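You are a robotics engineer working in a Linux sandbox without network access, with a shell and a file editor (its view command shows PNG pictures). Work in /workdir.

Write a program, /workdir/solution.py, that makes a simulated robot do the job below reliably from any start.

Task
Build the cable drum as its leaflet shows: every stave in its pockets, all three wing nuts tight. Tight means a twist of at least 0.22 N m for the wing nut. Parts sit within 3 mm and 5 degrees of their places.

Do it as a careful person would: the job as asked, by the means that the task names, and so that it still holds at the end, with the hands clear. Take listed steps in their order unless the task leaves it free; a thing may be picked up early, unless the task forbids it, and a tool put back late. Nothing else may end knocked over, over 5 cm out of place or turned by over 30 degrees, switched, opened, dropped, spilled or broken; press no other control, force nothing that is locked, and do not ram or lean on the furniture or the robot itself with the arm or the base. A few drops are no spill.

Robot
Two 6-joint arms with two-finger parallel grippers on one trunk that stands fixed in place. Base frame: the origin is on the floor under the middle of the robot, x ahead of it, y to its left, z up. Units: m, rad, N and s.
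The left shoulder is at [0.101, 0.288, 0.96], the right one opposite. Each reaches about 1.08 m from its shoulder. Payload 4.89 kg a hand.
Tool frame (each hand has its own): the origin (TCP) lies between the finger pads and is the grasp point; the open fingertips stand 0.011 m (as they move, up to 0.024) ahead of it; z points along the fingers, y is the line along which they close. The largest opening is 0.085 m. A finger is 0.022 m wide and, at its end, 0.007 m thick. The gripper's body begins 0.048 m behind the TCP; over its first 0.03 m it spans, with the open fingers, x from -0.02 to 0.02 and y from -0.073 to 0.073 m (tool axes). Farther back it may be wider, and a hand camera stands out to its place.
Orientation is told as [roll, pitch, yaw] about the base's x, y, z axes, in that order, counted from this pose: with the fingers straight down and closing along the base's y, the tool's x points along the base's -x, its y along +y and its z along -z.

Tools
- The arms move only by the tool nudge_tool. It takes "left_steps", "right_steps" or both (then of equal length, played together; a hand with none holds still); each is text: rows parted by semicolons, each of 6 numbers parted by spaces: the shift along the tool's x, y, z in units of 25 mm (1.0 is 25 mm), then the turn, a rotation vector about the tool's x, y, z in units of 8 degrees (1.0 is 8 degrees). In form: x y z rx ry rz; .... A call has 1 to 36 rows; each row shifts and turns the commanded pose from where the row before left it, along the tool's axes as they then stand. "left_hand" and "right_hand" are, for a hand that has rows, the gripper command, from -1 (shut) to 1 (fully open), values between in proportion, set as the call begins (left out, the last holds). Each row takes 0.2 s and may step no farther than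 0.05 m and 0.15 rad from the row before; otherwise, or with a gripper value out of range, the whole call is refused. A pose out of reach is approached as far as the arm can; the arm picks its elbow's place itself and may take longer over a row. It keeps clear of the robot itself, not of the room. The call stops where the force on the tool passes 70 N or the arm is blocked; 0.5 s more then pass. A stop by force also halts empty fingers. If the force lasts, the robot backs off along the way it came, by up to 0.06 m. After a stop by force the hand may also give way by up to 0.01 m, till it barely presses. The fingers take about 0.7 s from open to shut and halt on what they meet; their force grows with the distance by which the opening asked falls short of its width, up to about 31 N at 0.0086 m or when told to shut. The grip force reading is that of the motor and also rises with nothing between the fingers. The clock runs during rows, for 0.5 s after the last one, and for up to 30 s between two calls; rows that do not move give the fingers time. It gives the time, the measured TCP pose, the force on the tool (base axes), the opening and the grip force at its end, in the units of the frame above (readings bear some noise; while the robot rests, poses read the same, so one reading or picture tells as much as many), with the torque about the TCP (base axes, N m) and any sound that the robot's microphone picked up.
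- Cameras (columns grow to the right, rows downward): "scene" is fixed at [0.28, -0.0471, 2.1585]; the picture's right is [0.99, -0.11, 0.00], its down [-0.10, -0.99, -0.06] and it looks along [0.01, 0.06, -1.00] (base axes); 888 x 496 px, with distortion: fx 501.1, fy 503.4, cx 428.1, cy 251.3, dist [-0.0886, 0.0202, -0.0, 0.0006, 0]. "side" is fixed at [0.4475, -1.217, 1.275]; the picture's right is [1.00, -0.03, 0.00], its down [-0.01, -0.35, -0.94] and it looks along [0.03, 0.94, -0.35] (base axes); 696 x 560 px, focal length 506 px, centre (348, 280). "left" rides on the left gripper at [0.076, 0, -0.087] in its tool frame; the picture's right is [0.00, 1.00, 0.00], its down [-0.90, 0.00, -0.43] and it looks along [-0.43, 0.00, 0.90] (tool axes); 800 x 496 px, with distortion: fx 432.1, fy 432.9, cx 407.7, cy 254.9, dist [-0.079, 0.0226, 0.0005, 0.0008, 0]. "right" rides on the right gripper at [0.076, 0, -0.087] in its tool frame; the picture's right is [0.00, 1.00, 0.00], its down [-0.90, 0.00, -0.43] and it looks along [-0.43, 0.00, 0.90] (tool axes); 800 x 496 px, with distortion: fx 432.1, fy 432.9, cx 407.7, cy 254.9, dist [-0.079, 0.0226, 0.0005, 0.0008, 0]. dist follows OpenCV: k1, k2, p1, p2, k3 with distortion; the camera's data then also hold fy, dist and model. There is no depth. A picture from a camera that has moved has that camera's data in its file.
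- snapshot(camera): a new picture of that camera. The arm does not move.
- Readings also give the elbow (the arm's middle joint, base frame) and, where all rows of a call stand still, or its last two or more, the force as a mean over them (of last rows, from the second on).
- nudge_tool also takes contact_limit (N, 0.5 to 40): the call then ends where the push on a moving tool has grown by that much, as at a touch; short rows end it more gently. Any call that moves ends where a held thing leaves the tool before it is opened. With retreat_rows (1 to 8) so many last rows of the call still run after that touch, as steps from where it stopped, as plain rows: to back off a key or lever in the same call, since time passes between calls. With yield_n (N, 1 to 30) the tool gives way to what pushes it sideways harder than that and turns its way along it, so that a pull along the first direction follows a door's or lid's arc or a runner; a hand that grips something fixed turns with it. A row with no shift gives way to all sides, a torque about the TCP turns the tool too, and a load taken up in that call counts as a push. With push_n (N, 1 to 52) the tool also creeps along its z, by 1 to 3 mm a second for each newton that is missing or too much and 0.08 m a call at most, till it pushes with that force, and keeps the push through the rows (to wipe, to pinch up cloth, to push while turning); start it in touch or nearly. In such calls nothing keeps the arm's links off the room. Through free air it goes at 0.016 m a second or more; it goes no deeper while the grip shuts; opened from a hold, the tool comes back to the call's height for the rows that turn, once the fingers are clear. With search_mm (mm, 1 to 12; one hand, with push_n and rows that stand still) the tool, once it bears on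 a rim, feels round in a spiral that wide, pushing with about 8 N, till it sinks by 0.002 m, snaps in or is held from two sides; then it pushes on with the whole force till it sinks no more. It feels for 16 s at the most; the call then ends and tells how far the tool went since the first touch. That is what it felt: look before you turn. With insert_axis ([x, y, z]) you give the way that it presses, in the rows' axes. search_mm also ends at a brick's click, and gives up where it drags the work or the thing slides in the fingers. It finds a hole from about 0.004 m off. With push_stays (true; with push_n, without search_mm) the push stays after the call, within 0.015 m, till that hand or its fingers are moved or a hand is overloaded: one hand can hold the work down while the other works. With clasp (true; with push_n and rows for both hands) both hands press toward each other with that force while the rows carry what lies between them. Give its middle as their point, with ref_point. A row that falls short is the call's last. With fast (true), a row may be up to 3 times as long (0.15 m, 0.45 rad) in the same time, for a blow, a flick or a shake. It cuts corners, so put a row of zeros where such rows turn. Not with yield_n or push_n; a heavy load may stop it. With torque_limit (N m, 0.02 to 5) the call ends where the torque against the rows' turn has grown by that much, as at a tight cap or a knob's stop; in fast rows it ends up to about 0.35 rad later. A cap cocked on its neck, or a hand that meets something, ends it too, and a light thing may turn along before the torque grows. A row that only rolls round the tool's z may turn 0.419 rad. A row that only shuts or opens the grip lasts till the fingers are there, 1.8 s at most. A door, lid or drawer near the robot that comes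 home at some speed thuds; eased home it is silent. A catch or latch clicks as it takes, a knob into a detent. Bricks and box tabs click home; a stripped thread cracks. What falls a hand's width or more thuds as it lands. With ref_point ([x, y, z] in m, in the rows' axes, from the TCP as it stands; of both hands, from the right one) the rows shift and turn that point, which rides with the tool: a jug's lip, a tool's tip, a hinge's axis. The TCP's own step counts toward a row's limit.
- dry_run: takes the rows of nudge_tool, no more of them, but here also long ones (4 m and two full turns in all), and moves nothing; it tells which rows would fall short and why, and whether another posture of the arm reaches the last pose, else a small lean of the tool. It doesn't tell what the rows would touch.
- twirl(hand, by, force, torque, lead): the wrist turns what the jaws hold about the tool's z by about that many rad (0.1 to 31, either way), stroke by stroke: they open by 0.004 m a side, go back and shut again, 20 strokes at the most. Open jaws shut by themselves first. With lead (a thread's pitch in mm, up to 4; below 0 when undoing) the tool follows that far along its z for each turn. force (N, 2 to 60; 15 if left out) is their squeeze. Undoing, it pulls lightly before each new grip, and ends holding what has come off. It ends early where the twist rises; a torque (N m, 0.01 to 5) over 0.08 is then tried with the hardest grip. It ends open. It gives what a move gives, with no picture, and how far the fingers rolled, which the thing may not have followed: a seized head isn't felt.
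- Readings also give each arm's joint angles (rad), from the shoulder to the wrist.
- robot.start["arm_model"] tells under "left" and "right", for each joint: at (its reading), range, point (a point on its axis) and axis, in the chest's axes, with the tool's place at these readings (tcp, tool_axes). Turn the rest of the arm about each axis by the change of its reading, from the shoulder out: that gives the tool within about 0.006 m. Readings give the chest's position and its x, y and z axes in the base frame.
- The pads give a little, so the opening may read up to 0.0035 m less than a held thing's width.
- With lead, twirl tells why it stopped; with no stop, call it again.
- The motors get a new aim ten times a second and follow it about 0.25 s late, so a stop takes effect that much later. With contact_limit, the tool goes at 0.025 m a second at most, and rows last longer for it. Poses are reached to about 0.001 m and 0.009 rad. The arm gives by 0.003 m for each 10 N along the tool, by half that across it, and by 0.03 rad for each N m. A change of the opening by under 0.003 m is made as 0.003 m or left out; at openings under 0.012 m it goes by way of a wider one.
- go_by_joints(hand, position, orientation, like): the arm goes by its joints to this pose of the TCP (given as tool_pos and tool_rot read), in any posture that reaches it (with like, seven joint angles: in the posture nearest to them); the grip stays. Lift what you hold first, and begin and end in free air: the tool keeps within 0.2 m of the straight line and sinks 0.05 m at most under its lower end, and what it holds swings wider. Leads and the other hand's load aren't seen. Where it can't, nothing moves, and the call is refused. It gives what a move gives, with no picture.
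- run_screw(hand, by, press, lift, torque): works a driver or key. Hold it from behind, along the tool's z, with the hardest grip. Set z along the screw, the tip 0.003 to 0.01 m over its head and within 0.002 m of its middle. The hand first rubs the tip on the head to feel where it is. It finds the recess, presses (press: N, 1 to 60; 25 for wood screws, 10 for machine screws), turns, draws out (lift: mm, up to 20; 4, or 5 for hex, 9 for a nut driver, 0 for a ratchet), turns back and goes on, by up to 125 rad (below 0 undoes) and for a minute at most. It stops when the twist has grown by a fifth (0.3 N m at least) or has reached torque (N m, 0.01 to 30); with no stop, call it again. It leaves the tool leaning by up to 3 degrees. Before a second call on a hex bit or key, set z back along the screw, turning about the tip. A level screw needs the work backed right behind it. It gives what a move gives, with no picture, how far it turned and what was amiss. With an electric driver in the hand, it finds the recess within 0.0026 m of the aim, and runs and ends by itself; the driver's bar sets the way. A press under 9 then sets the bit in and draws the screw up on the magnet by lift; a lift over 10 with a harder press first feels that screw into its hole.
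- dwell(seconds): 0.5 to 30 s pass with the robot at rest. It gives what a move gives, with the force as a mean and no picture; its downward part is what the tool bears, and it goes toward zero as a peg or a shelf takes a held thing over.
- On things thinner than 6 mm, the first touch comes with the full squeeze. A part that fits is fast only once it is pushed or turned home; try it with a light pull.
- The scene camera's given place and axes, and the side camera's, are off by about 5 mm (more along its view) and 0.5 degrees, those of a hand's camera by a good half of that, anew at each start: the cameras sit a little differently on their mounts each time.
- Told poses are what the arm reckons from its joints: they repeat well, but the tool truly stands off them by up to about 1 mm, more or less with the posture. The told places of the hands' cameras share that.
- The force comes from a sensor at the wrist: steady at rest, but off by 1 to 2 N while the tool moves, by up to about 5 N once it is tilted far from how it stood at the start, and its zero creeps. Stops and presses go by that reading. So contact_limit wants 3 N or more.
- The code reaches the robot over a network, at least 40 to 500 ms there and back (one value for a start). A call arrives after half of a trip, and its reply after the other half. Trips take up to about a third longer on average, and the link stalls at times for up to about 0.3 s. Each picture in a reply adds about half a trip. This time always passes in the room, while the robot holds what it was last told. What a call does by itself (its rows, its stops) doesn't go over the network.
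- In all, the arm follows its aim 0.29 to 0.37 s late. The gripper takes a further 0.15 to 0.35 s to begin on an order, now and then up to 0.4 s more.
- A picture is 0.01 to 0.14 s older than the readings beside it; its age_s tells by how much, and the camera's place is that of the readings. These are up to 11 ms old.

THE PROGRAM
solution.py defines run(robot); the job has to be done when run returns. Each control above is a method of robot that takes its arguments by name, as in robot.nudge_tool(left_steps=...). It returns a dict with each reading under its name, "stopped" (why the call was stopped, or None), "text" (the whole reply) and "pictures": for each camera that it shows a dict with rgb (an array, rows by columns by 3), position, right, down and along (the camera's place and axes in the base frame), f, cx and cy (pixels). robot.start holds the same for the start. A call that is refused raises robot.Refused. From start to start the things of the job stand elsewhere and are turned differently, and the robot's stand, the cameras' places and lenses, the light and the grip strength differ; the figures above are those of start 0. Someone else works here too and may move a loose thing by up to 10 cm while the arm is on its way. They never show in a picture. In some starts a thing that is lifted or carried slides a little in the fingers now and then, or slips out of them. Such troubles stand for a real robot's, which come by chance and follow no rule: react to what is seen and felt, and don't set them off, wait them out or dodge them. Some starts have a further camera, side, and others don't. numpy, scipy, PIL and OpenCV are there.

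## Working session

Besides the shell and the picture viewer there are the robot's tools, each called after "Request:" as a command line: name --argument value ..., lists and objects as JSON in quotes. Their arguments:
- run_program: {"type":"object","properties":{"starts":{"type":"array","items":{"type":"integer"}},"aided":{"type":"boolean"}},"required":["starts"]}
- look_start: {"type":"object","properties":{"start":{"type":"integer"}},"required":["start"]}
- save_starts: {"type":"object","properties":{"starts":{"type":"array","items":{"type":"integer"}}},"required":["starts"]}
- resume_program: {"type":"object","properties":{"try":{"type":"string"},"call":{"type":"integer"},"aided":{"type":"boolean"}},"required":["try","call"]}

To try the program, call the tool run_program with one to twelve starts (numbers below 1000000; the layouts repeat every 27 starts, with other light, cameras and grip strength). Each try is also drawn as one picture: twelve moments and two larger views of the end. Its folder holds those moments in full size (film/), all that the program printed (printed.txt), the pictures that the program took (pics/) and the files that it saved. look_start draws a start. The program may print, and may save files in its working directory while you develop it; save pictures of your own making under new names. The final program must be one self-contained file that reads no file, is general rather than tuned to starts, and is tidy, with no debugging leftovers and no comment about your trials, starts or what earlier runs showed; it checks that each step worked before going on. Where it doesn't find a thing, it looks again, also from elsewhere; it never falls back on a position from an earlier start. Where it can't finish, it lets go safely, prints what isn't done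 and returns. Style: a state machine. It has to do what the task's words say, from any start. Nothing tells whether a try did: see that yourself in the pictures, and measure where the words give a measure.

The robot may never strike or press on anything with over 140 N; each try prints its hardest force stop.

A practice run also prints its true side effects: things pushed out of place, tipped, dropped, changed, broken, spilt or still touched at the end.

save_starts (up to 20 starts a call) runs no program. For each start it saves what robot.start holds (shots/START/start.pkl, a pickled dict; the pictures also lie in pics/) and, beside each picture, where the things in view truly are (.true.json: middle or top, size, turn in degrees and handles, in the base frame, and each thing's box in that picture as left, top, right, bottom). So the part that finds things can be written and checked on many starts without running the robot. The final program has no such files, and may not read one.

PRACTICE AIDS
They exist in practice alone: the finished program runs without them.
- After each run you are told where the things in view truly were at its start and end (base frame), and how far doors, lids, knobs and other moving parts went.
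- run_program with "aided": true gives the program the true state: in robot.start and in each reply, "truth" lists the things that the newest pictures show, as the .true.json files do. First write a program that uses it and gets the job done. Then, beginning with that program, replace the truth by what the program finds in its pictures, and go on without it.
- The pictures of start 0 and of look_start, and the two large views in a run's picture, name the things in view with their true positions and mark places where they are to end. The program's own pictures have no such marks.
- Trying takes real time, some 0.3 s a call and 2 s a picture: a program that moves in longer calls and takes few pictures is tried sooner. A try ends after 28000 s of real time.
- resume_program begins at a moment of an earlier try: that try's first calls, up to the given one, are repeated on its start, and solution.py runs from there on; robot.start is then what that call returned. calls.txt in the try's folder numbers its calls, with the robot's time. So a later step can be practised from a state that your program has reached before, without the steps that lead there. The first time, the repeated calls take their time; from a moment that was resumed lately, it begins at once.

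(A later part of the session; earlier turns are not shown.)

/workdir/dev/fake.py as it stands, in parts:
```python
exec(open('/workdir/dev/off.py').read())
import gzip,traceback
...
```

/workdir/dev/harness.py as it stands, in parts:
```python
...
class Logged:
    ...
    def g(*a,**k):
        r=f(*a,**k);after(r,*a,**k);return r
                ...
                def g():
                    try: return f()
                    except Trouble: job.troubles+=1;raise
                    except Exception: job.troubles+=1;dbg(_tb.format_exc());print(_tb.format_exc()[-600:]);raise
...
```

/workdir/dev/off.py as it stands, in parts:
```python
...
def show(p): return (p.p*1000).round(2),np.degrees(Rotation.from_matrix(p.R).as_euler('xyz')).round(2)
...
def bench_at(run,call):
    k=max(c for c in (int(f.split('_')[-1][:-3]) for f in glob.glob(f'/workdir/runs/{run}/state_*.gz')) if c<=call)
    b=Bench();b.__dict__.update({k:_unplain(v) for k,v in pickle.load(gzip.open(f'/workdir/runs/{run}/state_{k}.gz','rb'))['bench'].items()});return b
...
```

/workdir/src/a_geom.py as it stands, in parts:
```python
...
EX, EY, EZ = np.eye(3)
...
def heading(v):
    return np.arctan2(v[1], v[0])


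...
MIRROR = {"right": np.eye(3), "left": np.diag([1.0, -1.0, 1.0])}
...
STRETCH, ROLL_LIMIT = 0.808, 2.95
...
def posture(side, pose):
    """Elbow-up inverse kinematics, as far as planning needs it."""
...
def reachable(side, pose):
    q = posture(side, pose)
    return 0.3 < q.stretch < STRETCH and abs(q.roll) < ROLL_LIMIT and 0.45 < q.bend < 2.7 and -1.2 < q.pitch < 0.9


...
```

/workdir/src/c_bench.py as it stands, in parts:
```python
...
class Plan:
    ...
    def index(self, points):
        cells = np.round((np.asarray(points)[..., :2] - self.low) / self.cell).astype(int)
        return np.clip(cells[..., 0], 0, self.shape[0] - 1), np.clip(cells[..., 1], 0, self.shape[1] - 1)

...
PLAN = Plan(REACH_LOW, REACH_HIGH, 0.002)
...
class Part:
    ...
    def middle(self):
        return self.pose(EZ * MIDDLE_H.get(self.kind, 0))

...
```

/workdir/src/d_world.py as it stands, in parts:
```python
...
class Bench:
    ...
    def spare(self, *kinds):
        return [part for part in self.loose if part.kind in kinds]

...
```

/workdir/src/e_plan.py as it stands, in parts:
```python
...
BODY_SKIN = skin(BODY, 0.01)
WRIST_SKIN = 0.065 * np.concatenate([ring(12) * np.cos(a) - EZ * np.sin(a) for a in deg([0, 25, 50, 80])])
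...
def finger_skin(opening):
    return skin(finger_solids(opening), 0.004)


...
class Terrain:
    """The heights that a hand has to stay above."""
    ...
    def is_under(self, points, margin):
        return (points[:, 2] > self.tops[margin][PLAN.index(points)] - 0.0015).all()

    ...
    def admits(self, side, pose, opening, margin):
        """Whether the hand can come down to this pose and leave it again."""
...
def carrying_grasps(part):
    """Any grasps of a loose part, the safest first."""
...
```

Request:
run_program --starts '[48,50,51,52]' --aided true

```text
start 48: the program ran to its end; ended at 1111 s after 536 calls; force stops 0; side effects: none; picture: runs/016_start48/film.png
truly, at the start (base frame, m): bolted drum flange middle [0.849, -0.075, 0.806], turned 95.0 degrees; bushed drum flange middle [0.81, -0.355, 0.783], turned -90.0 degrees; drum stave middle [0.82, 0.163, 0.796], turned -90.0 degrees; drum stave middle [0.82, 0.235, 0.796], turned -90.0 degrees; drum stave middle [0.82, 0.307, 0.796], turned -90.0 degrees; drum stave middle [0.875, 0.163, 0.796], turned -90.0 degrees; drum stave middle [0.875, 0.235, 0.796], turned -90.0 degrees; drum stave middle [0.875, 0.307, 0.796], turned -90.0 degrees; drum stave middle [0.93, 0.163, 0.796], turned -90.0 degrees; drum stave middle [0.93, 0.235, 0.796], turned -90.0 degrees; drum stave middle [0.93, 0.307, 0.796], turned -90.0 degrees; thick washer middle [0.985, 0.116, 0.744], turned 13.0 degrees; thick washer middle [0.707, 0.273, 0.744], turned 82.0 degrees; thick washer middle [0.766, 0.221, 0.744], turned -13.0 degrees; wing nut middle [0.684, 0.113, 0.748], turned -48.0 degrees; wing nut middle [0.64, -0.039, 0.748], turned 71.0 degrees
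truly, at the end (base frame, m): bolted drum flange middle [0.743, -0.01, 0.806], turned 64.0 degrees; bushed drum flange middle [0.743, -0.01, 0.854], turned -56.0 degrees; drum stave middle [0.722, -0.081, 0.797], turned -16.0 degrees; drum stave middle [0.816, 0.008, 0.797], turned -76.0 degrees; drum stave middle [0.691, 0.045, 0.797], turned -136.0 degrees; drum stave middle [0.773, -0.078, 0.797], turned 24.0 degrees; drum stave middle [0.787, 0.051, 0.797], turned -36.0 degrees; drum stave middle [0.669, -0.001, 0.797], turned -96.0 degrees; drum stave middle [0.811, -0.043, 0.797], turned -116.0 degrees; drum stave middle [0.738, 0.065, 0.797], turned 4.0 degrees; drum stave middle [0.68, -0.052, 0.797], turned -56.0 degrees; thick washer middle [0.746, -0.06, 0.858], turned 137.0 degrees; thick washer middle [0.698, 0.013, 0.858], turned -160.0 degrees; thick washer middle [0.785, 0.018, 0.858], turned 55.0 degrees; wing nut middle [0.784, 0.018, 0.872], turned 166.0 degrees; wing nut middle [0.698, 0.012, 0.872], turned -151.0 degrees
[421] STAGE: the nut has slipped
[429] RECOVER: the nut is not where it was
[536] The drum is built.
t 1110.7 real 1724

start 50: the program ran to its end; ended at 926 s after 446 calls; force stops 0; side effects: none; picture: runs/016_start50/film.png
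truly, at the start (base frame, m): bolted drum flange middle [0.777, -0.063, 0.806], turned -1.0 degrees; bushed drum flange middle [0.81, -0.355, 0.783], turned -90.0 degrees; drum stave middle [0.82, 0.163, 0.796], turned -90.0 degrees; drum stave middle [0.82, 0.235, 0.796], turned -90.0 degrees; drum stave middle [0.82, 0.307, 0.796], turned -90.0 degrees; drum stave middle [0.875, 0.163, 0.796], turned -90.0 degrees; drum stave middle [0.875, 0.235, 0.796], turned -90.0 degrees; drum stave middle [0.875, 0.307, 0.796], turned -90.0 degrees; drum stave middle [0.93, 0.163, 0.796], turned -90.0 degrees; drum stave middle [0.93, 0.235, 0.796], turned -90.0 degrees; drum stave middle [0.93, 0.307, 0.796], turned -90.0 degrees; thick washer middle [0.944, 0.036, 0.744], turned 62.0 degrees; thick washer middle [1.021, 0.003, 0.744], turned -161.0 degrees; thick washer middle [0.767, 0.103, 0.744], turned -58.0 degrees; wing nut middle [0.657, 0.216, 0.748], turned -145.0 degrees; wing nut middle [0.691, 0.329, 0.748], turned -107.0 degrees
truly, at the end (base frame, m): bolted drum flange middle [0.752, -0.002, 0.806], turned 12.0 degrees; bushed drum flange middle [0.752, -0.001, 0.854], turned -108.0 degrees; drum stave middle [0.768, -0.075, 0.797], turned -168.0 degrees; drum stave middle [0.808, 0.049, 0.797], turned -48.0 degrees; drum stave middle [0.681, 0.021, 0.797], turned -108.0 degrees; drum stave middle [0.812, -0.048, 0.797], turned -128.0 degrees; drum stave middle [0.762, 0.073, 0.797], turned -8.0 degrees; drum stave middle [0.683, -0.03, 0.797], turned -68.0 degrees; drum stave middle [0.828, 0.001, 0.797], turned -88.0 degrees; drum stave middle [0.713, 0.062, 0.797], turned -148.0 degrees; drum stave middle [0.717, -0.068, 0.797], turned 152.0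 degrees; thick washer middle [0.715, -0.035, 0.858], turned -160.0 degrees; thick washer middle [1.021, 0.003, 0.744], turned -161.0 degrees; thick washer middle [0.742, 0.048, 0.858], turned -129.0 degrees; wing nut middle [0.657, 0.216, 0.748], turned -145.0 degrees; wing nut middle [0.691, 0.329, 0.748], turned -107.0 degrees
[215] PICK: the washer has slipped
[274] CHOOSE: no washer is in sight and in reach
[293] CHOOSE: no washer is in sight and in reach
[309] CHOOSE: no washer is in sight and in reach
[327] CHOOSE: no washer is in sight and in reach
[343] CHOOSE: no washer is in sight and in reach
[361] CHOOSE: no washer is in sight and in reach
[377] CHOOSE: no washer is in sight and in reach
[395] CHOOSE: no washer is in sight and in reach
[411] CHOOSE: no washer is in sight and in reach
[429] CHOOSE: no washer is in sight and in reach
[445] CHOOSE: no washer is in sight and in reach
[446] Not done: 0 staves, 0 top flange, 1 washers and 3 nuts are not in place; 3 nuts are not tight.
t 925.9 real 1325

start 51: the program ran to its end; ended at 1154 s after 520 calls; force stops 0; side effects: none; picture: runs/016_start51/film.png
truly, at the start (base frame, m): bolted drum flange middle [0.865, -0.052, 0.806], turned -84.0 degrees; bushed drum flange middle [0.81, -0.355, 0.783], turned -90.0 degrees; drum stave middle [0.82, 0.163, 0.796], turned -90.0 degrees; drum stave middle [0.82, 0.235, 0.796], turned -90.0 degrees; drum stave middle [0.82, 0.307, 0.796], turned -90.0 degrees; drum stave middle [0.875, 0.163, 0.796], turned -90.0 degrees; drum stave middle [0.875, 0.235, 0.796], turned -90.0 degrees; drum stave middle [0.875, 0.307, 0.796], turned -90.0 degrees; drum stave middle [0.93, 0.163, 0.796], turned -90.0 degrees; drum stave middle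 [0.93, 0.235, 0.796], turned -90.0 degrees; drum stave middle [0.93, 0.307, 0.796], turned -90.0 degrees; thick washer middle [0.689, -0.032, 0.744], turned -163.0 degrees; thick washer middle [0.7, 0.133, 0.744], turned 42.0 degrees; thick washer middle [0.638, 0.348, 0.744], turned -165.0 degrees; wing nut middle [0.64, 0.137, 0.748], turned -63.0 degrees; wing nut middle [0.741, 0.408, 0.748], turned -157.0 degrees
truly, at the end (base frame, m): bolted drum flange middle [0.742, -0.004, 0.806], turned -72.0 degrees; bushed drum flange middle [0.742, -0.004, 0.854], turned -72.0 degrees; drum stave middle [0.752, -0.078, 0.797], turned -172.0 degrees; drum stave middle [0.801, 0.042, 0.797], turned -52.0 degrees; drum stave middle [0.672, 0.023, 0.797], turned -112.0 degrees; drum stave middle [0.798, -0.054, 0.797], turned -132.0 degrees; drum stave middle [0.757, 0.069, 0.797], turned -12.0 degrees; drum stave middle [0.671, -0.027, 0.797], turned -72.0 degrees; drum stave middle [0.816, -0.007, 0.797], turned -92.0 degrees; drum stave middle [0.706, 0.062, 0.797], turned -152.0 degrees; drum stave middle [0.702, -0.068, 0.797], turned 148.0 degrees; thick washer middle [0.705, 0.03, 0.858], turned -109.0 degrees; thick washer middle [0.79, 0.012, 0.858], turned 129.0 degrees; thick washer middle [0.732, -0.053, 0.858], turned 101.0 degrees; wing nut middle [0.704, 0.029, 0.872], turned 154.0 degrees; wing nut middle [0.731, -0.053, 0.872], turned -78.0 degrees
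[294] START_NUT: the nut sits askew in the fingers
[520] The drum is built.
t 1154.0 real 1760

start 52: the program ran to its end; ended at 1174 s after 550 calls; force stops 0; side effects: none; picture: runs/016_start52/film.png
truly, at the start (base frame, m): bolted drum flange middle [0.856, -0.054, 0.806], turned -87.0 degrees; bushed drum flange middle [0.81, -0.355, 0.783], turned -90.0 degrees; drum stave middle [0.82, 0.163, 0.796], turned -90.0 degrees; drum stave middle [0.82, 0.235, 0.796], turned -90.0 degrees; drum stave middle [0.82, 0.307, 0.796], turned -90.0 degrees; drum stave middle [0.875, 0.163, 0.796], turned -90.0 degrees; drum stave middle [0.875, 0.235, 0.796], turned -90.0 degrees; drum stave middle [0.875, 0.307, 0.796], turned -90.0 degrees; drum stave middle [0.93, 0.163, 0.796], turned -90.0 degrees; drum stave middle [0.93, 0.235, 0.796], turned -90.0 degrees; drum stave middle [0.93, 0.307, 0.796], turned -90.0 degrees; thick washer middle [0.657, -0.105, 0.744], turned 54.0 degrees; thick washer middle [0.629, 0.087, 0.744], turned -121.0 degrees; thick washer middle [0.69, 0.122, 0.744], turned 10.0 degrees; wing nut middle [0.749, 0.374, 0.748], turned 149.0 degrees; wing nut middle [0.691, 0.02, 0.748], turned 70.0 degrees
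truly, at the end (base frame, m): bolted drum flange middle [0.743, -0.007, 0.806], turned -71.0 degrees; bushed drum flange middle [0.743, -0.007, 0.854], turned -71.0 degrees; drum stave middle [0.754, -0.082, 0.797], turned -171.0 degrees; drum stave middle [0.801, 0.04, 0.797], turned -51.0 degrees; drum stave middle [0.673, 0.02, 0.797], turned -111.0 degrees; drum stave middle [0.799, -0.057, 0.797], turned -131.0 degrees; drum stave middle [0.758, 0.066, 0.797], turned -11.0 degrees; drum stave middle [0.672, -0.031, 0.797], turned -71.0 degrees; drum stave middle [0.818, -0.009, 0.797], turned -91.0 degrees; drum stave middle [0.707, 0.058, 0.797], turned -151.0 degrees; drum stave middle [0.704, -0.071, 0.797], turned 149.0 degrees; thick washer middle [0.705, 0.027, 0.858], turned -153.0 degrees; thick washer middle [0.733, -0.056, 0.858], turned -169.0 degrees; thick washer middle [0.791, 0.009, 0.858], turned 103.0 degrees; wing nut middle [0.733, -0.056, 0.872], turned -26.0 degrees; wing nut middle [0.79, 0.009, 0.872], turned 147.0 degrees
[286] PICK: the washer is not where it was
[550] The drum is built.
t 1173.5 real 1802
```

```bash
cd /workdir; grep -v "^  " runs/016_start50/debug.txt | cut -c1-230 | sed -n '/^\[1[89]/,$p' | head -50; grep -A12 "UPDATE" runs/016_start50/debug.txt | cut -c1-160 | head -90
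```

```text
[19] PICK t 43.1 real 90 left washer [767.5 103.3 739.3] [0. 0. 0.] grasp [767.5 100.2 766.6] [180. -15.  90.] 0.028 goal [726.  208.  739.3] [  0.   0. 180.]
[26] STAGE t 66.1 real 113
[34] MOVE_BASE t 81.8 real 131
[44] PICK t 102.2 real 154 left stave [819.2 162.2 795.3] [ 0.  0. 90.] grasp [819.2 162.2 845.3] [-180.    0.   90.] 0.012
[53] SET_STAVE t 120.7 real 172
[60] PICK t 133.8 real 190 left stave [874.2 162.1 795.3] [ 0.  0. 90.] grasp [874.2 162.1 845.3] [-180.    0.   90.] 0.012
[69] SET_STAVE t 148.8 real 205
[77] PICK t 162.6 real 222 left stave [929.2 162.1 795.3] [ 0.  0. 90.] grasp [929.2 162.1 845.3] [-180.    0.   90.] 0.012
[83] SET_STAVE t 173.2 real 233
[89] PICK t 184.0 real 246 left stave [819.2 234.2 795.3] [ 0.  0. 90.] grasp [819.2 234.2 845.3] [-180.    0.   90.] 0.012
[95] SET_STAVE t 194.9 real 258
[101] PICK t 206.0 real 273 left stave [874.2 234.1 795.3] [ 0.  0. 90.] grasp [874.2 234.1 845.3] [-180.    0.   90.] 0.012
[107] SET_STAVE t 216.5 real 286
[116] PICK t 232.4 real 308 left stave [929.2 234.1 795.3] [ 0.  0. 90.] grasp [929.2 234.1 845.3] [180.   0. -90.] 0.012
[122] SET_STAVE t 244.2 real 323
[131] PICK t 259.4 real 344 left stave [819.2 306.2 795.3] [ 0.  0. 90.] grasp [819.2 306.2 845.3] [180.   0. -90.] 0.012
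[137] SET_STAVE t 270.3 real 356
[146] PICK t 285.4 real 376 left stave [874.2 306.1 795.3] [ 0.  0. 90.] grasp [874.2 306.1 845.3] [180.   0. -90.] 0.012
[152] SET_STAVE t 296.5 real 386
[161] PICK t 312.2 real 406 left stave [929.2 306.1 795.3] [ 0.  0. 90.] grasp [929.2 306.1 845.3] [180.   0. -90.] 0.012
[167] SET_STAVE t 323.6 real 419
[173] SURVEY t 336.8 real 435
[191] SIGHT_BOLTS t 366.2 real 483
[194] PICK t 381.7 real 498 right cover [ 809.1 -355.2  783.1] [ 0.   0.  -0.1] grasp [ 809.1 -355.2  808.7] [180.   0. 180.] 0.04
[199] SET_COVER t 392.6 real 511
[209] PICK t 409.7 real 536 left washer [726.4 208.1 739.3] [0. 0. 0.] grasp [726.4 208.1 764.6] [180.   0. 150.] 0.028
!! [215] PICK: the washer has slipped
[215] RECOVER t 423.6 real 551
[217] SURVEY t 426.7 real 554
[233] PICK t 450.7 real 599 left washer [725.8 207.6 739.3] [0. 0. 0.] grasp [725.8 207.6 764.6] [180.   0. 180.] 0.028
[239] SET_WASHER t 474.1 real 623
[247] PICK t 488.5 real 648 left washer [944.6  35.6 739.3] [0. 0. 0.] grasp [944.6  45.6 765.3] [180. -45. -90.] 0.028 goal [752.  264.  739.3] [ 0.   0.  22.5]
[252] STAGE t 498.4 real 661
[260] PICK t 511.0 real 681 left washer [752.2 264.1 739.3] [ 0.   0.  22.5] grasp [752.2 264.1 764.6] [180.    0.  -67.5] 0.028
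[265] SET_WASHER t 521.4 real 694
!! [274] CHOOSE: no washer is in sight and in reach
[274] RECOVER t 540.5 real 727
[275] SURVEY t 542.3 real 729
!! [293] CHOOSE: no washer is in sight and in reach
[293] RECOVER t 572.1 real 782
[293] SURVEY t 572.1 real 782
!! [309] CHOOSE: no washer is in sight and in reach
[309] RECOVER t 606.5 real 831
[309] SURVEY t 606.5 real 831
!! [327] CHOOSE: no washer is in sight and in reach
[327] RECOVER t 647.1 real 894
[327] SURVEY t 647.1 real 894
!! [343] CHOOSE: no washer is in sight and in reach
[343] RECOVER t 681.4 real 947
[343] SURVEY t 681.4 real 947
     [16] UPDATE 7 z 740.0 
        base [776.5 -62.1 755. ] [ 0.   0.  88.7] 
        cover [ 809.  -354.7  783. ] [0.  0.  0.2] 
        rack [874.1 234.1 740. ] [ 0.  0. 90.] 
        washer [767.2 103.8 744. ] [0. 0. 0.] 
        washer [944.4  37.1 744. ] [0. 0. 0.] 
        nut [822.1 366.  748.6] [ 90.    0.  -40.5] 
        washer [1018.1    4.4  744. ] [0. 0. 0.] 
        nut [658.7 215.7 748.6] [  90.     0.  -144.8] 
        nut [691.5 328.9 748.6] [  90.     0.  -106.4] 
        staves 9 set() False set() set() set() set()
     [18] feel True off [-0.3 -1.   9.3] F [0.3, 0.2, 0.4] w 0.0194 load 
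     [19] drum [776.5 -62.1 754.3] [ 0.   0.  88.6]
--
     [19] UPDATE 7 z 739.3 
        base [776.5 -62.1 754.3] [ 0.   0.  88.6] 
        cover [ 809.  -354.7  783. ] [0.  0.  0.2] 
        rack [874.2 234.1 739.3] [ 0.  0. 90.] 
        washer [767.5 103.3 743.3] [0. 0. 0.] 
        washer [944.8  36.5 743.3] [0. 0. 0.] 
        nut [822.2 366.  747.9] [ 90.    0.  -40.5] 
        washer [1018.7    4.5  743.3] [0. 0. 0.] 
        nut [658.8 215.8 747.9] [  90.     0.  -144.9] 
        nut [691.7 328.8 747.9] [  90.     0.  -106.5] 
        staves 9 set() False set() set() set() set()
[19] PICK t 43.1 real 90 left washer [767.5 103.3 739.3] [0. 0. 0.] grasp [767.5 100.2 766.6] [180. -15.  90.] 0.028 goal [726.  208.  739.3] [  0.   0. 180.]
     [22] track refit d [-0.3 -0.2  0. ] ang 0.0 sup 0.75 51
--
     [191] UPDATE 8 z 739.3 
        base [752.2  -1.9 754.3] [  0.    0.  102.7] 
        cover [ 809.1 -355.2  783.1] [ 0.   0.  -0.1] 
        rack [876.2 235.  739.3] [ 0.   0.  89.8] 
        washer [726.4 208.1 743.3] [0. 0. 0.] 
        washer [945.4  36.8 743.3] [0. 0. 0.] 
        washer [1019.4    3.3  743.3] [0. 0. 0.] 
        nut [659.3 215.8 746.4] [ 119.    -0.  -144.3] 
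        nut [822.2 365.5 747.9] [ 90.   -0.  -40.4] 
        nut [691.7 328.4 747.9] [  90.     0.  -107.1] 
        staves 0 {0, 1, 2, 3, 4, 5, 6, 7, 8} False set() set() set() set()
[191] SIGHT_BOLTS t 366.2 real 483
     [194] drum [752.5  -1.8 754.3] [  0.    0.  102.7]
--
     [233] UPDATE 7 z 739.3 
        base [751.4  -1.3 754.3] [  0.    0.  102.5] 
        cover [751.4  -1.3 853.3] [  0.    0.  102.5] 
        rack [876.3 234.8 739.3] [ 0.  0. 90.] 
        washer [944.6  35.6 743.3] [0. 0. 0.] 
        nut [822.1 365.8 747.9] [ 90.    0.  -40.3] 
        washer [1018.6    4.8  743.3] [0. 0. 0.] 
        washer [725.8 207.6 743.3] [0. 0. 0.] 
        nut [658.6 215.7 747.9] [  90.     0.  -144.8] 
        nut [691.7 328.5 747.9] [  90.     0.  -106.2] 
        staves 0 {0, 1, 2, 3, 4, 5, 6, 7, 8} True set() set() set() set()
[233] PICK t 450.7 real 599 left washer [725.8 207.6 739.3] [0. 0. 0.] grasp [725.8 207.6 764.6] [180.   0. 180.] 0.028
     [235] track refit d [-0.5  0.1  0. ] ang 0.0 sup 0.93 63
--
     [293] UPDATE 8 z 739.3 
        base [752.1  -1.9 754.3] [  0.    0.  102.6] 
        cover [752.1  -1.9 853.3] [  0.    0.  102.6] 
        rack [876.7 234.8 739.3] [ 0.  0. 90.] 
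        washer [1018.2    3.4  743.3] [0. 0. 0.] 
        nut [659.2 215.2 746.4] [ 119.     0.  -144.4] 
        nut [692.9 330.  746.4] [ 119.    -0.  -106.6] 
        nut [822.5 365.6 747.9] [ 90.    0.  -40.3] 
        staves 0 {0, 1, 2, 3, 4, 5, 6, 7, 8} True {0, 1} set() set() set()
!! [293] CHOOSE: no washer is in sight and in reach
[293] RECOVER t 572.1 real 782
[293] SURVEY t 572.1 real 782
     [309] drum [752.2  -1.3 754.3] [  0.    0.  102.1]
--
     [309] UPDATE 7 z 739.3 
        base [752.2  -1.3 754.3] [  0.    0.  102.1] 
        cover [752.2  -1.3 853.3] [  0.    0.  102.1] 
        rack [876.4 235.2 739.3] [ 0.  0. 90.] 
        nut [822.1 366.3 747.9] [ 90.    0.  -40.2] 
        washer [1018.7    4.2  743.3] [0. 0. 0.] 
        nut [658.5 216.1 747.9] [  90.    0. -145.] 
        nut [692.1 328.8 747.9] [  90.     0.  -106.1] 
        staves 0 {0, 1, 2, 3, 4, 5, 6, 7, 8} True {0, 1} set() set() set()
!! [309] CHOOSE: no washer is in sight and in reach
[309] RECOVER t 606.5 real 831
[309] SURVEY t 606.5 real 831
     [327] drum [751.6  -1.9 754.3] [  0.    0.  102.2]
--
     [327] UPDATE 8 z 739.3 
        base [751.6  -1.9 754.3] [  0.    0.  102.2] 
        cover [751.6  -1.9 853.3] [  0.    0.  102.2] 
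        rack [876.4 234.9 739.3] [ 0.   0.  89.9] 
        washer [1019.     3.6  743.3] [0. 0. 0.] 
        nut [693.2 330.3 746.4] [ 119.    -0.  -106.8] 
```

View /workdir/runs/016_start50/film.png

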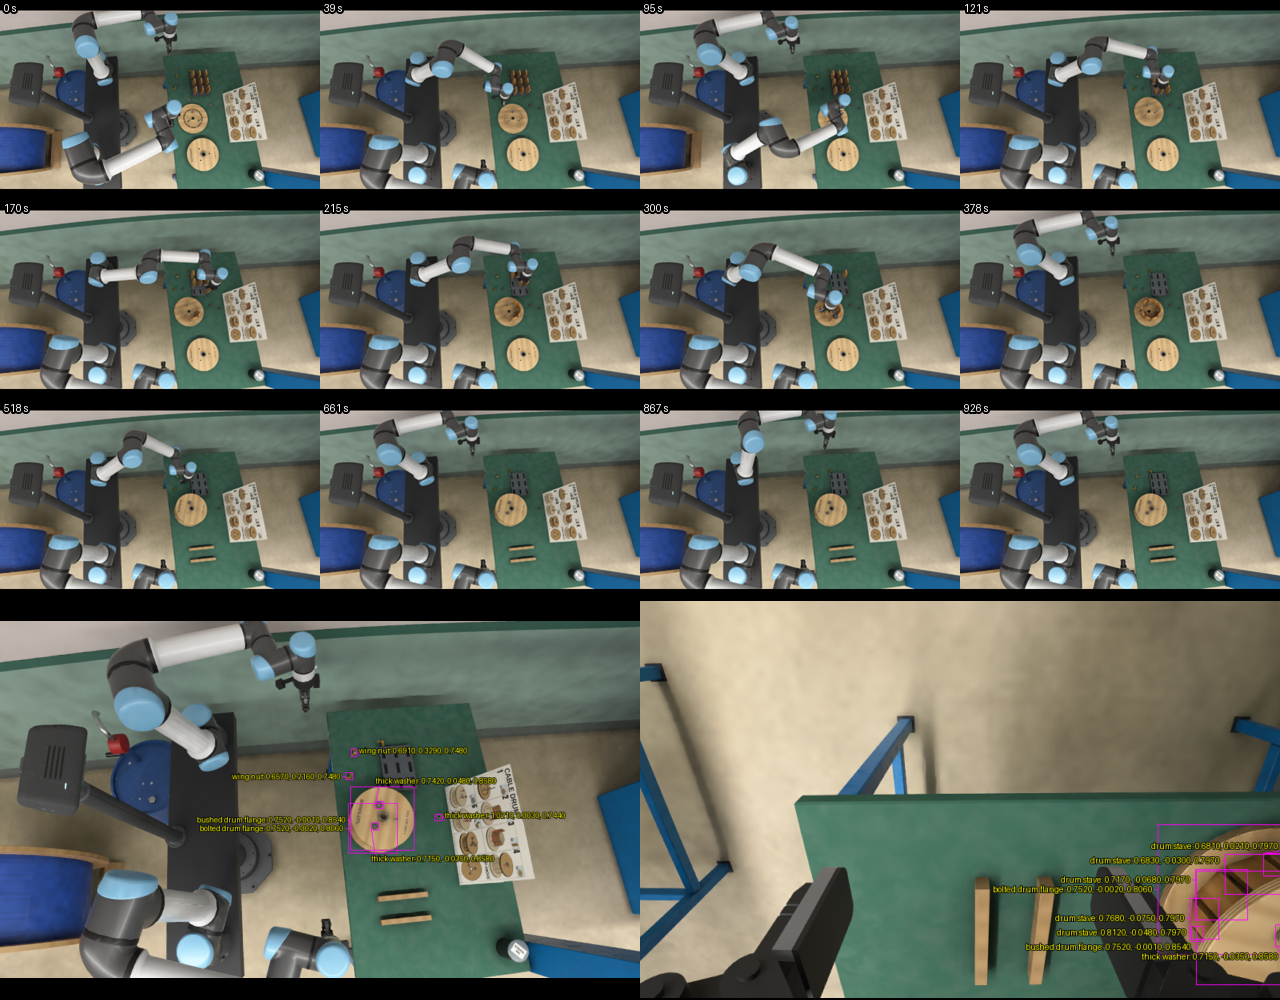

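```bash
cd /workdir; cat /tmp/p3.py; cat dev/off.py | head -50; cat dev/mc.py; ls runs/016_start50/*.gz | tr '\n' ' '
```

```text
exec(open('/workdir/dev/mc.py').read().split("\nif __name__")[0])
surveyed('11');mock()
def why(T,side,g,m=0.0015):
    q=posture(side,g.tool)
    if not reachable(side,g.tool): return 'S%.0f'%(q.stretch*1000) if q.stretch>STRETCH else 'pitch%.2f bend%.2f roll%.2f'%(q.pitch,q.bend,q.roll)
    wr=(q.wrists[:,None]+WRIST_SKIN).reshape(-1,3)
    for n,p in(('fing',g.tool(finger_skin(round(g.opening,3)))),('body',g.tool(BODY_SKIN)-EZ*0.01),('wrist',wr)):
        if not T.is_under(p,m):
            d=T.tops[m][PLAN.index(p)]-p[:,2];return n+'%.0f@%s'%(d.max()*1000,(p[d.argmax(),:2]*1000).round().astype(int).tolist())
    return 'OK' if T.admits(side,g.tool,g.opening,m) else 'way'
for s in eval(sys.argv[1]):
    b=layout(s)
    with contextlib.redirect_stdout(io.StringIO()): play(b)
    for p in b.loose[:1]:
        print(s,p.kind,(p.middle*1000).round(),show(p.pose)[1],'base',(b.base.middle*1000).round());T=Terrain(b,p)
        R=[('w%.0f t%.0f@%.0f'%(g.width*1000,np.degrees(np.arcsin(-g.tool.R[2,0])),np.degrees(heading(-g.tool.R[:,0]))),side[0],why(T,side,g)) for g in carrying_grasps(p) for side in MIRROR]
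        near=[r for r in R if r[2][0]!='S' or int(r[2][1:])<822]
        print('   ','; '.join(' '.join(r) for r in near[:22]),len(near))
import pickle,glob,json,time,sys,os
for _f in sorted(glob.glob('/workdir/src/*.py')): exec(compile(open(_f).read(),_f,'exec'))
np.set_printoptions(precision=4,suppress=True,linewidth=200)
def toolpose(l,h): return Pose(l[h+'_tool_pos'],Rotation.from_euler('xyz',l[h+'_tool_rot']).as_matrix()@DOWN)
_M={}
def startinfo(s,h):
    if (s,h) not in _M:
        d=pickle.load(open(f'/workdir/shots/{s}/start.pkl','rb'));_M[s,h]=find_mount([d['pictures'][h]]),find_balance([d['pictures'][h]])
    return _M[s,h]
def old(f,h,s=0):
    d=pickle.load(open('/workdir/runs/'+f+'.pkl','rb'));m,c=startinfo(s,h);v=View(d['pic'],toolpose(d['last'],h),m,d['last'][h+'_width'],c);v.width=d['last'][h+'_width'];return v
def show(p): return (p.p*1000).round(2),np.degrees(Rotation.from_matrix(p.R).as_euler('xyz')).round(2)
def overlay(v,items,crop=None,sc=2,ch=None,label=None):
    im=np.clip(v.rgb,0,255).astype(np.uint8)[:,:,::-1].copy();im=(255*(im/255.)**0.75).astype(np.uint8)
    if ch: x=v.images[ch];im=np.dstack([np.clip(x*255 if ch.startswith('is_') else x*2.5+100,0,255).astype(np.uint8)]*3)
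    im[v.shown==0,2]=np.minimum(im[v.shown==0,2].astype(int)+25,255)
    im=cv2.resize(im,None,fx=sc,fy=sc,interpolation=cv2.INTER_CUBIC if sc>=1 else cv2.INTER_AREA)
    for shape,pose in items:
        e=shape.edges(v,pose)
        if len(e):
          for q in v.project(pose(e[:,0])): cv2.circle(im,tuple(np.round(((q+.5)*sc-.5)*8).astype(int)),8,(255,0,255),-1,shift=3)
    if crop is not None: x0,y0,x1,y1=[max(0,int(c*sc)) for c in crop];im=im[y0:y1,x0:x1].copy()
    if label is not None: cv2.putText(im,str(label),(3,14),0,0.5,(0,255,255),1)
    return im
def grid(ims,cols,name='a'):
    H=max(i.shape[0] for i in ims);W=max(i.shape[1] for i in ims)
    ims=[cv2.copyMakeBorder(i,0,H-i.shape[0],0,W-i.shape[1],0) for i in ims]
    while len(ims)%cols:ims.append(ims[0]*0)
    cv2.imwrite(f'/workdir/v/{name}.png',np.vstack([np.hstack(ims[k:k+cols]) for k in range(0,len(ims),cols)]))
def readlog(run):
    out=[];f=open(f'/workdir/runs/{run}/log.pkl','rb')
    while True:
        try: out.append(pickle.load(f))
        except Exception: return out
def shots_of(run):
    log=readlog(run);rd=dict(log[0][2]);files=sorted(glob.glob(f'/workdir/runs/{run}/pics/*.png'),key=lambda f:int(os.path.basename(f).split('_')[0]))
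    files=[f for f in files if not os.path.basename(f).startswith('000')];out=[]
    for i,(n,a,r) in enumerate(log[1:]):
        if n=='snapshot':
            if len(out)>=len(files):break
            h=a['camera'];out.append(dict(side=h,pic=dict(r['pictures'][h]),file=files[len(out)],tool=toolpose(rd,h),width=rd[h+'_width'],call=i+1,clock=rd['clock'],truth=r.get('truth')))
        elif n!='note': rd.update(r)
    return out
def pic_of(s): s['pic']['rgb']=cv2.imread(s['file'])[:,:,::-1];return s['pic']
def cal_of(run,S):
    f=f'/workdir/runs/{run}/cal.pkl'
    if os.path.exists(f): return {h:(Pose(*m),b) for h,(m,b) in pickle.load(open(f,'rb')).items()}
    c={}
    for h in('left','right'):
        ps=[pic_of(s) for s in [s for s in S if s['side']==h and s['width']>0.084][:3]]
exec(open('/workdir/dev/fake.py').read().split("if __name__")[0])
import signal,io,contextlib
def layout(seed,RS=(0,)):
    rng=np.random.default_rng(seed)
    b=bench_at(*[('015_start25',19),('014_start21',19),('014_start24',25)][seed%3]) if seed%4 else surveyed('11')
    b.clutter=b.clutter*((apart(PLAN.xy,b.cover.middle)<0.2)|b.fixtures);b.z_felt=True
    while True:
        p=np.array([rng.uniform(0.745,0.88),rng.uniform(-0.09,0.02 if b.rack.middle[1]>0.3 else -0.02),b.z+FLANGE_T])
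        if PLAN.room(PLAN.heights(solids_of([b.cover,b.rack]))==0)[PLAN.index(p)]>FLANGE_R+0.005: break
    b.base=Part('base',Pose(p,rz(rng.uniform(0,6.3))));b.loose=b.spare('stave')
    for kind in ['washer']*3+['nut']*3:
        free=PLAN.room((PLAN.heights(solids_of(b.parts()))==0)&(b.clutter==0)&b.table)
        while True:
            y=rng.uniform(-0.21,0.44)+(b.rack.middle[1]-0.235);x=rng.uniform(0.605,1.09)
            if distance_from('left',np.array([x,y]))>1.05 and y>0 or y<0 and x>0.72: continue
            part=Part(kind,Pose((x,y,b.z),rz(rng.uniform(0,6.3)))@(NUT_RESTS[rng.choice(RS)] if kind=='nut' else Pose()))
            if free[PLAN.index(part.corners)].min()>0.004 and all(apart(part.middle,q.middle)>0.05 for q in b.spare('nut','washer')): break
        b.loose.append(part)
    return b
if __name__=='__main__':
    RS=eval(sys.argv[3]) if len(sys.argv)>3 else (0,)
    surveyed('11');mock()
    def alarm(*a): raise Trouble('TIMEOUT')
    signal.signal(signal.SIGALRM,alarm)
    for s in (eval(sys.argv[1]) if sys.argv[2]=="-" else range(int(sys.argv[1]),int(sys.argv[2]))):
        b=layout(s,RS);o=io.StringIO();signal.alarm(60)
        with contextlib.redirect_stdout(o): play(b)
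        signal.alarm(0);t=o.getvalue().strip()
        print(s,'ok' if 'FAIL' not in t and 'LOOP' not in t and '{' not in t else 'BAD',t,[(p.kind,(p.middle[:2]*1000).round().tolist(),show(p.pose)[1].round().tolist()) for p in b.loose if p.kind!='stave' and not b.racked(p)],'rack',b.rack.middle[1].round(3),flush=True)
runs/016_start50/state_0.gz runs/016_start50/state_101.gz runs/016_start50/state_116.gz runs/016_start50/state_131.gz runs/016_start50/state_146.gz runs/016_start50/state_161.gz runs/016_start50/state_173.gz runs/016_start50/state_19.gz runs/016_start50/state_191.gz runs/016_start50/state_209.gz runs/016_start50/state_217.gz runs/016_start50/state_233.gz runs/016_start50/state_247.gz runs/016_start50/state_260.gz runs/016_start50/state_274.gz runs/016_start50/state_275.gz runs/016_start50/state_293.gz runs/016_start50/state_309.gz runs/016_start50/state_327.gz runs/016_start50/state_34.gz runs/016_start50/state_343.gz runs/016_start50/state_361.gz runs/016_start50/state_377.gz runs/016_start50/state_395.gz runs/016_start50/state_411.gz runs/016_start50/state_429.gz runs/016_start50/state_44.gz runs/016_start50/state_445.gz runs/016_start50/state_60.gz runs/016_start50/state_77.gz runs/016_start50/state_89.gz 
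```

```bash
cd /workdir; cat dev/fake.py | head -75; sed -n 50,70p dev/off.py; cat > dev/why.py <<'E'
exec(open('/workdir/dev/off.py').read())
def why(T,side,g,m=0.0015):
    q=posture(side,g.tool)
    if not reachable(side,g.tool): return 'S%.0f'%(q.stretch*1000) if q.stretch>STRETCH else 'pitch%.2f bend%.2f roll%.2f'%(q.pitch,q.bend,q.roll)
    wr=(q.wrists[:,None]+WRIST_SKIN).reshape(-1,3)
    for n,p in(('fing',g.tool(finger_skin(round(g.opening,3)))),('body',g.tool(BODY_SKIN)-EZ*0.01),('wrist',wr)):
        if not T.is_under(p,m):
            d=T.tops[m][PLAN.index(p)]-p[:,2];return n+'%.0f@%s'%(d.max()*1000,(p[d.argmax(),:2]*1000).round().astype(int).tolist())
    return 'OK' if T.admits(side,g.tool,g.opening,m) else 'way'
def whys(b,p,n=30):
    T=Terrain(b,p)
    R=[('w%.0f t%.0f@%.0f'%(g.width*1000,np.degrees(np.arcsin(-g.tool.R[2,0])),np.degrees(heading(-g.tool.R[:,0]))),side[0],why(T,side,g)) for g in carrying_grasps(p) for side in MIRROR]
    near=[r for r in R if r[2][0]!='S' or int(r[2][1:])<830]
    print('   ','; '.join(' '.join(r) for r in near[:n]),len(near))
if __name__=='__main__':
    b=bench_at(sys.argv[1],int(sys.argv[2]))
    p=max(b.spare(sys.argv[3]),key=lambda p:p.middle[0]);print(show(p.pose));whys(b,p,60)
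E
OMP_NUM_THREADS=1 python3 dev/why.py 016_start50 293 washer
```

```text
exec(open('/workdir/dev/off.py').read())
import gzip,traceback
def surveyed(s,fresh=False):
    if ':' in s:
        run,call=s.split(':');return bench_at(run,int(call))
    f=f'/workdir/runs/009_start{s}/bench2.gz';b=Bench()
    if fresh or not os.path.exists(f):
        b.update(views_of(f'009_start{s}'));pickle.dump({k:_plain(v) for k,v in b.__dict__.items()},gzip.open(f,'wb',1))
    b.__dict__.update({k:_unplain(v) for k,v in pickle.load(gzip.open(f,'rb')).items()});b.z_felt=True
    return b
class Fake:
    class Refused(Exception):pass
    def __init__(s):
        s.start={};s.t=0;s.P={};s.job=None;s.warn={};s.state=None;s.n=0
        for h in MIRROR:s.set(h,Pose(MIRROR[h]@(0.53,-0.4,1.05),DOWN));s.start[h+'_width']=OPEN;s.start[h+'_wrist_torque']=np.zeros(3);s.start[h+'_finger_force']=0
    def set(s,h,p):
        s.P[h]=p;s.start[h+'_tool_pos']=p.p;s.start[h+'_tool_rot']=Rotation.from_matrix(p.R@DOWN).as_euler('xyz')
    def nudge_tool(s,**k):
        h='left' if 'left_steps' in k else 'right';p=s.P[h];rows=np.array([[float(x) for x in r.split()] for r in k[h+'_steps'].split(';')])
        if h+'_hand' in k:
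            w=(k[h+'_hand']+1)/2*OPEN;s.start[h+'_width']=w if w>0 else (s.job.transfer.grasp.width if s.state.name=='PICK' else 0.008);s.t+=0.7
        T=s.terrain
        for r in rows:
            d,a=r[:3]*0.025,r[3:]*deg(8)
            assert np.linalg.norm(d)<=0.05 and (np.linalg.norm(a)<=0.15 or np.abs(r[:5]).max()<1e-9 and abs(a[2])<0.419),r
            p=p@Pose(d,rot(a));q=posture(h,p)
            if q.stretch>0.814 or abs(q.roll)>3.0 or not 0.4<q.bend<2.75 or not -1.3<q.pitch<1.0: s.warn[s.n,s.state.name,'reach']=np.round(q[:4],3)
            if T and s.state.name!='SET_STAVE' and not T.clears(h,p.raised(0.004),s.start[h+'_width'],0.0015): s.warn[s.n,s.state.name,'hit']=p.p.round(3)
        s.t+=0.2*len(rows)+0.8;s.set(h,p);s.start['stopped']=None;s.start['clock']=s.t
        return s.start
def mock():
    global best_guess
    Arm.check_load=lambda a,v:None
    def _feel(a,goal,force,step=0.003):
        if step==0.005: a.play(a.line(a.pose,goal,step));return False
        if step==0.002:
            a.n=getattr(a,'n',0)+1;goal=goal.raised(0.006 if a.n%2 else 0.0035)
        else: goal=goal.raised(0.008 if a.robot.state.name=='STAGE' else 0.0055)
        a.play(a.line(a.pose,goal,step));return True
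    Arm.feel=_feel;Arm.skim=lambda a,w:None
    Bench.refit=lambda b,p,v:p.pose
    Bench.refit_base=lambda b,*a:None
    Bench.refit_bolts=Bench.refit_drum=Bench.update_bolts=lambda b,*a:None
    Bench.find_bolt=lambda b,i,v:b.on_bolt(i)
    class NoView:
        def behind(s,*a):return s
    Arm.look=lambda a:NoView()
    def _tn(j): j.bench.snug|=j.bench.nutted;j.bench.tight|=j.bench.nutted;j.robot.t+=80;return State.CHOOSE
    def _sv(j): j.bench.clutter=j.bench.clutter*((apart(PLAN.xy,j.bench.rack.middle)>0.19)|j.bench.fixtures);return State.CHOOSE
    Job.run_nut=_tn;Job.survey=_sv
    _bg=best_guess
    best_guess=lambda views,shape,guesses,*a: guesses[len(guesses)//2] if isinstance(views[0],NoView) else _bg(views,shape,guesses,*a)
def play(b,verbose=True):
    r=Fake();j=Job(r);r.job=j;j.robot=r;j.bench=b;state=State.CHOOSE;out=[];t0=time.time()
    while state is not State.END:
        r.state=state;t=j.transfer;r.n+=1
        r.terrain=None if state in(State.CHOOSE,) else Terrain(b,b.base if state is State.MOVE_BASE else t.part if t else None)
        if state is State.STAGE:
            pl=t.goal@t.part.pose.inv()@t.grasp.tool
            out.append(f"{t.side[0]}:{t.part.kind}({t.part.middle[0]*1000:.0f},{t.part.middle[1]*1000:.0f})t{np.degrees(np.arcsin(-t.grasp.tool.R[2,0])):.0f}w{t.grasp.width*1000:.0f}>({t.goal.p[0]*1000:.0f},{t.goal.p[1]*1000:.0f})t{np.degrees(np.arcsin(-pl.R[2,0])):.0f}{'U' if settled(t.part.kind,t.goal).upright else 'L'}")
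        elif state is State.MOVE_BASE: out.append('BASE>%s'%(building_site(b)[:2]*1000).round())
        elif state in(State.SET_COVER,State.SET_WASHER,State.START_NUT) or state is State.SET_STAVE and t.side=='right': out.append(t.side[0]+':'+state.name.split('_')[1][0])
        if r.n>250: out.append('LOOP');break
        if state is State.REPORT: break
        try: state=getattr(j,state.name.lower())()
        except Trouble as e: out.append(f'FAIL {state.name} {e}');break
    print(' '.join(out),'t %.0f real %.0f'%(r.t,time.time()-t0),r.warn or '',flush=True)
if __name__=='__main__':
    B={s:surveyed(s) for s in sys.argv[1:]};mock()
    for s,b in B.items():
        print('== start',s,'z',round(b.z,4),'rack',*show(b.rack.pose),[len(b.spare(k)) for k in('stave','washer','nut')])
        try: play(b)
        except Exception: traceback.print_exc()
        ps=[pic_of(s) for s in [s for s in S if s['side']==h and s['width']>0.084][:3]]
        c[h]=(find_mount(ps),find_balance(ps)) if ps else startinfo(int(run.split('start')[1]),h)
    pickle.dump({h:((m.p,m.R),b) for h,(m,b) in c.items()},open(f,'wb'));return c
def views_of(run,which=None):
    S=shots_of(run);c=cal_of(run,S);vs=[]
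    for k,s in enumerate(S):
        if which is not None and not(which(s) if callable(which) else s['call'] in which):continue
        v=View(pic_of(s),s['tool'],c[s['side']][0],s['width'],c[s['side']][1]);v.__dict__.update({k:s[k] for k in('side','tool','width','call','clock','truth')});vs.append(v)
    return vs
def truth_of(s):
    T={}
    for f in glob.glob(f'/workdir/shots/{s%27}/pics/*.true.json'):
        d=json.load(open(f));d=d if isinstance(d,list) else d.get('things',d)
        for t in d: T[t['name'],tuple(t['centre'])]=t
    return list(T.values())
import gzip
_h=open('/workdir/dev/harness.py').read();exec(_h[_h.index('def _plain'):_h.index('def save_job')])
def bench_at(run,call):
    k=max(c for c in (int(f.split('_')[-1][:-3]) for f in glob.glob(f'/workdir/runs/{run}/state_*.gz')) if c<=call)
    b=Bench();b.__dict__.update({k:_unplain(v) for k,v in pickle.load(gzip.open(f'/workdir/runs/{run}/state_{k}.gz','rb'))['bench'].items()});return b
def true_of(v,name): return [t for t in v.truth or [] if name in t['name']]
(array([1018.2 ,    3.36,  739.3 ]), array([0., 0., 0.]))
    w28 t-35@130 l S819; w28 t-35@150 l wrist8@[822, 97]; w28 t-35@170 l S812; w28 t-35@-170 r S815; w28 t-35@-150 r S811; w28 t-35@-130 r S822; w28 t-45@130 l wrist5@[794, 104]; w28 t-45@150 l body42@[871, 36]; w28 t-45@170 r S821; w28 t-45@170 l pitch-0.78 bend1.66 roll3.05; w28 t-45@-170 r pitch-0.78 bend1.67 roll-3.04; w28 t-45@-170 l S818; w28 t-45@-150 r body46@[875, -28]; w28 t-45@-130 r wrist28@[803, -113]; w28 t-55@110 l S826; w28 t-55@130 l wrist24@[783, 118]; w28 t-55@150 l pitch-0.94 bend1.32 roll-2.96; w28 t-55@170 r S818; w28 t-55@170 l pitch-0.96 bend1.68 roll3.06; w28 t-55@-170 r pitch-0.96 bend1.69 roll-3.06; w28 t-55@-170 l S815; w28 t-55@-150 r pitch-0.94 bend1.33 roll2.97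; w28 t-55@-130 r wrist52@[816, -109]; w28 t-55@-110 r S828 24
```

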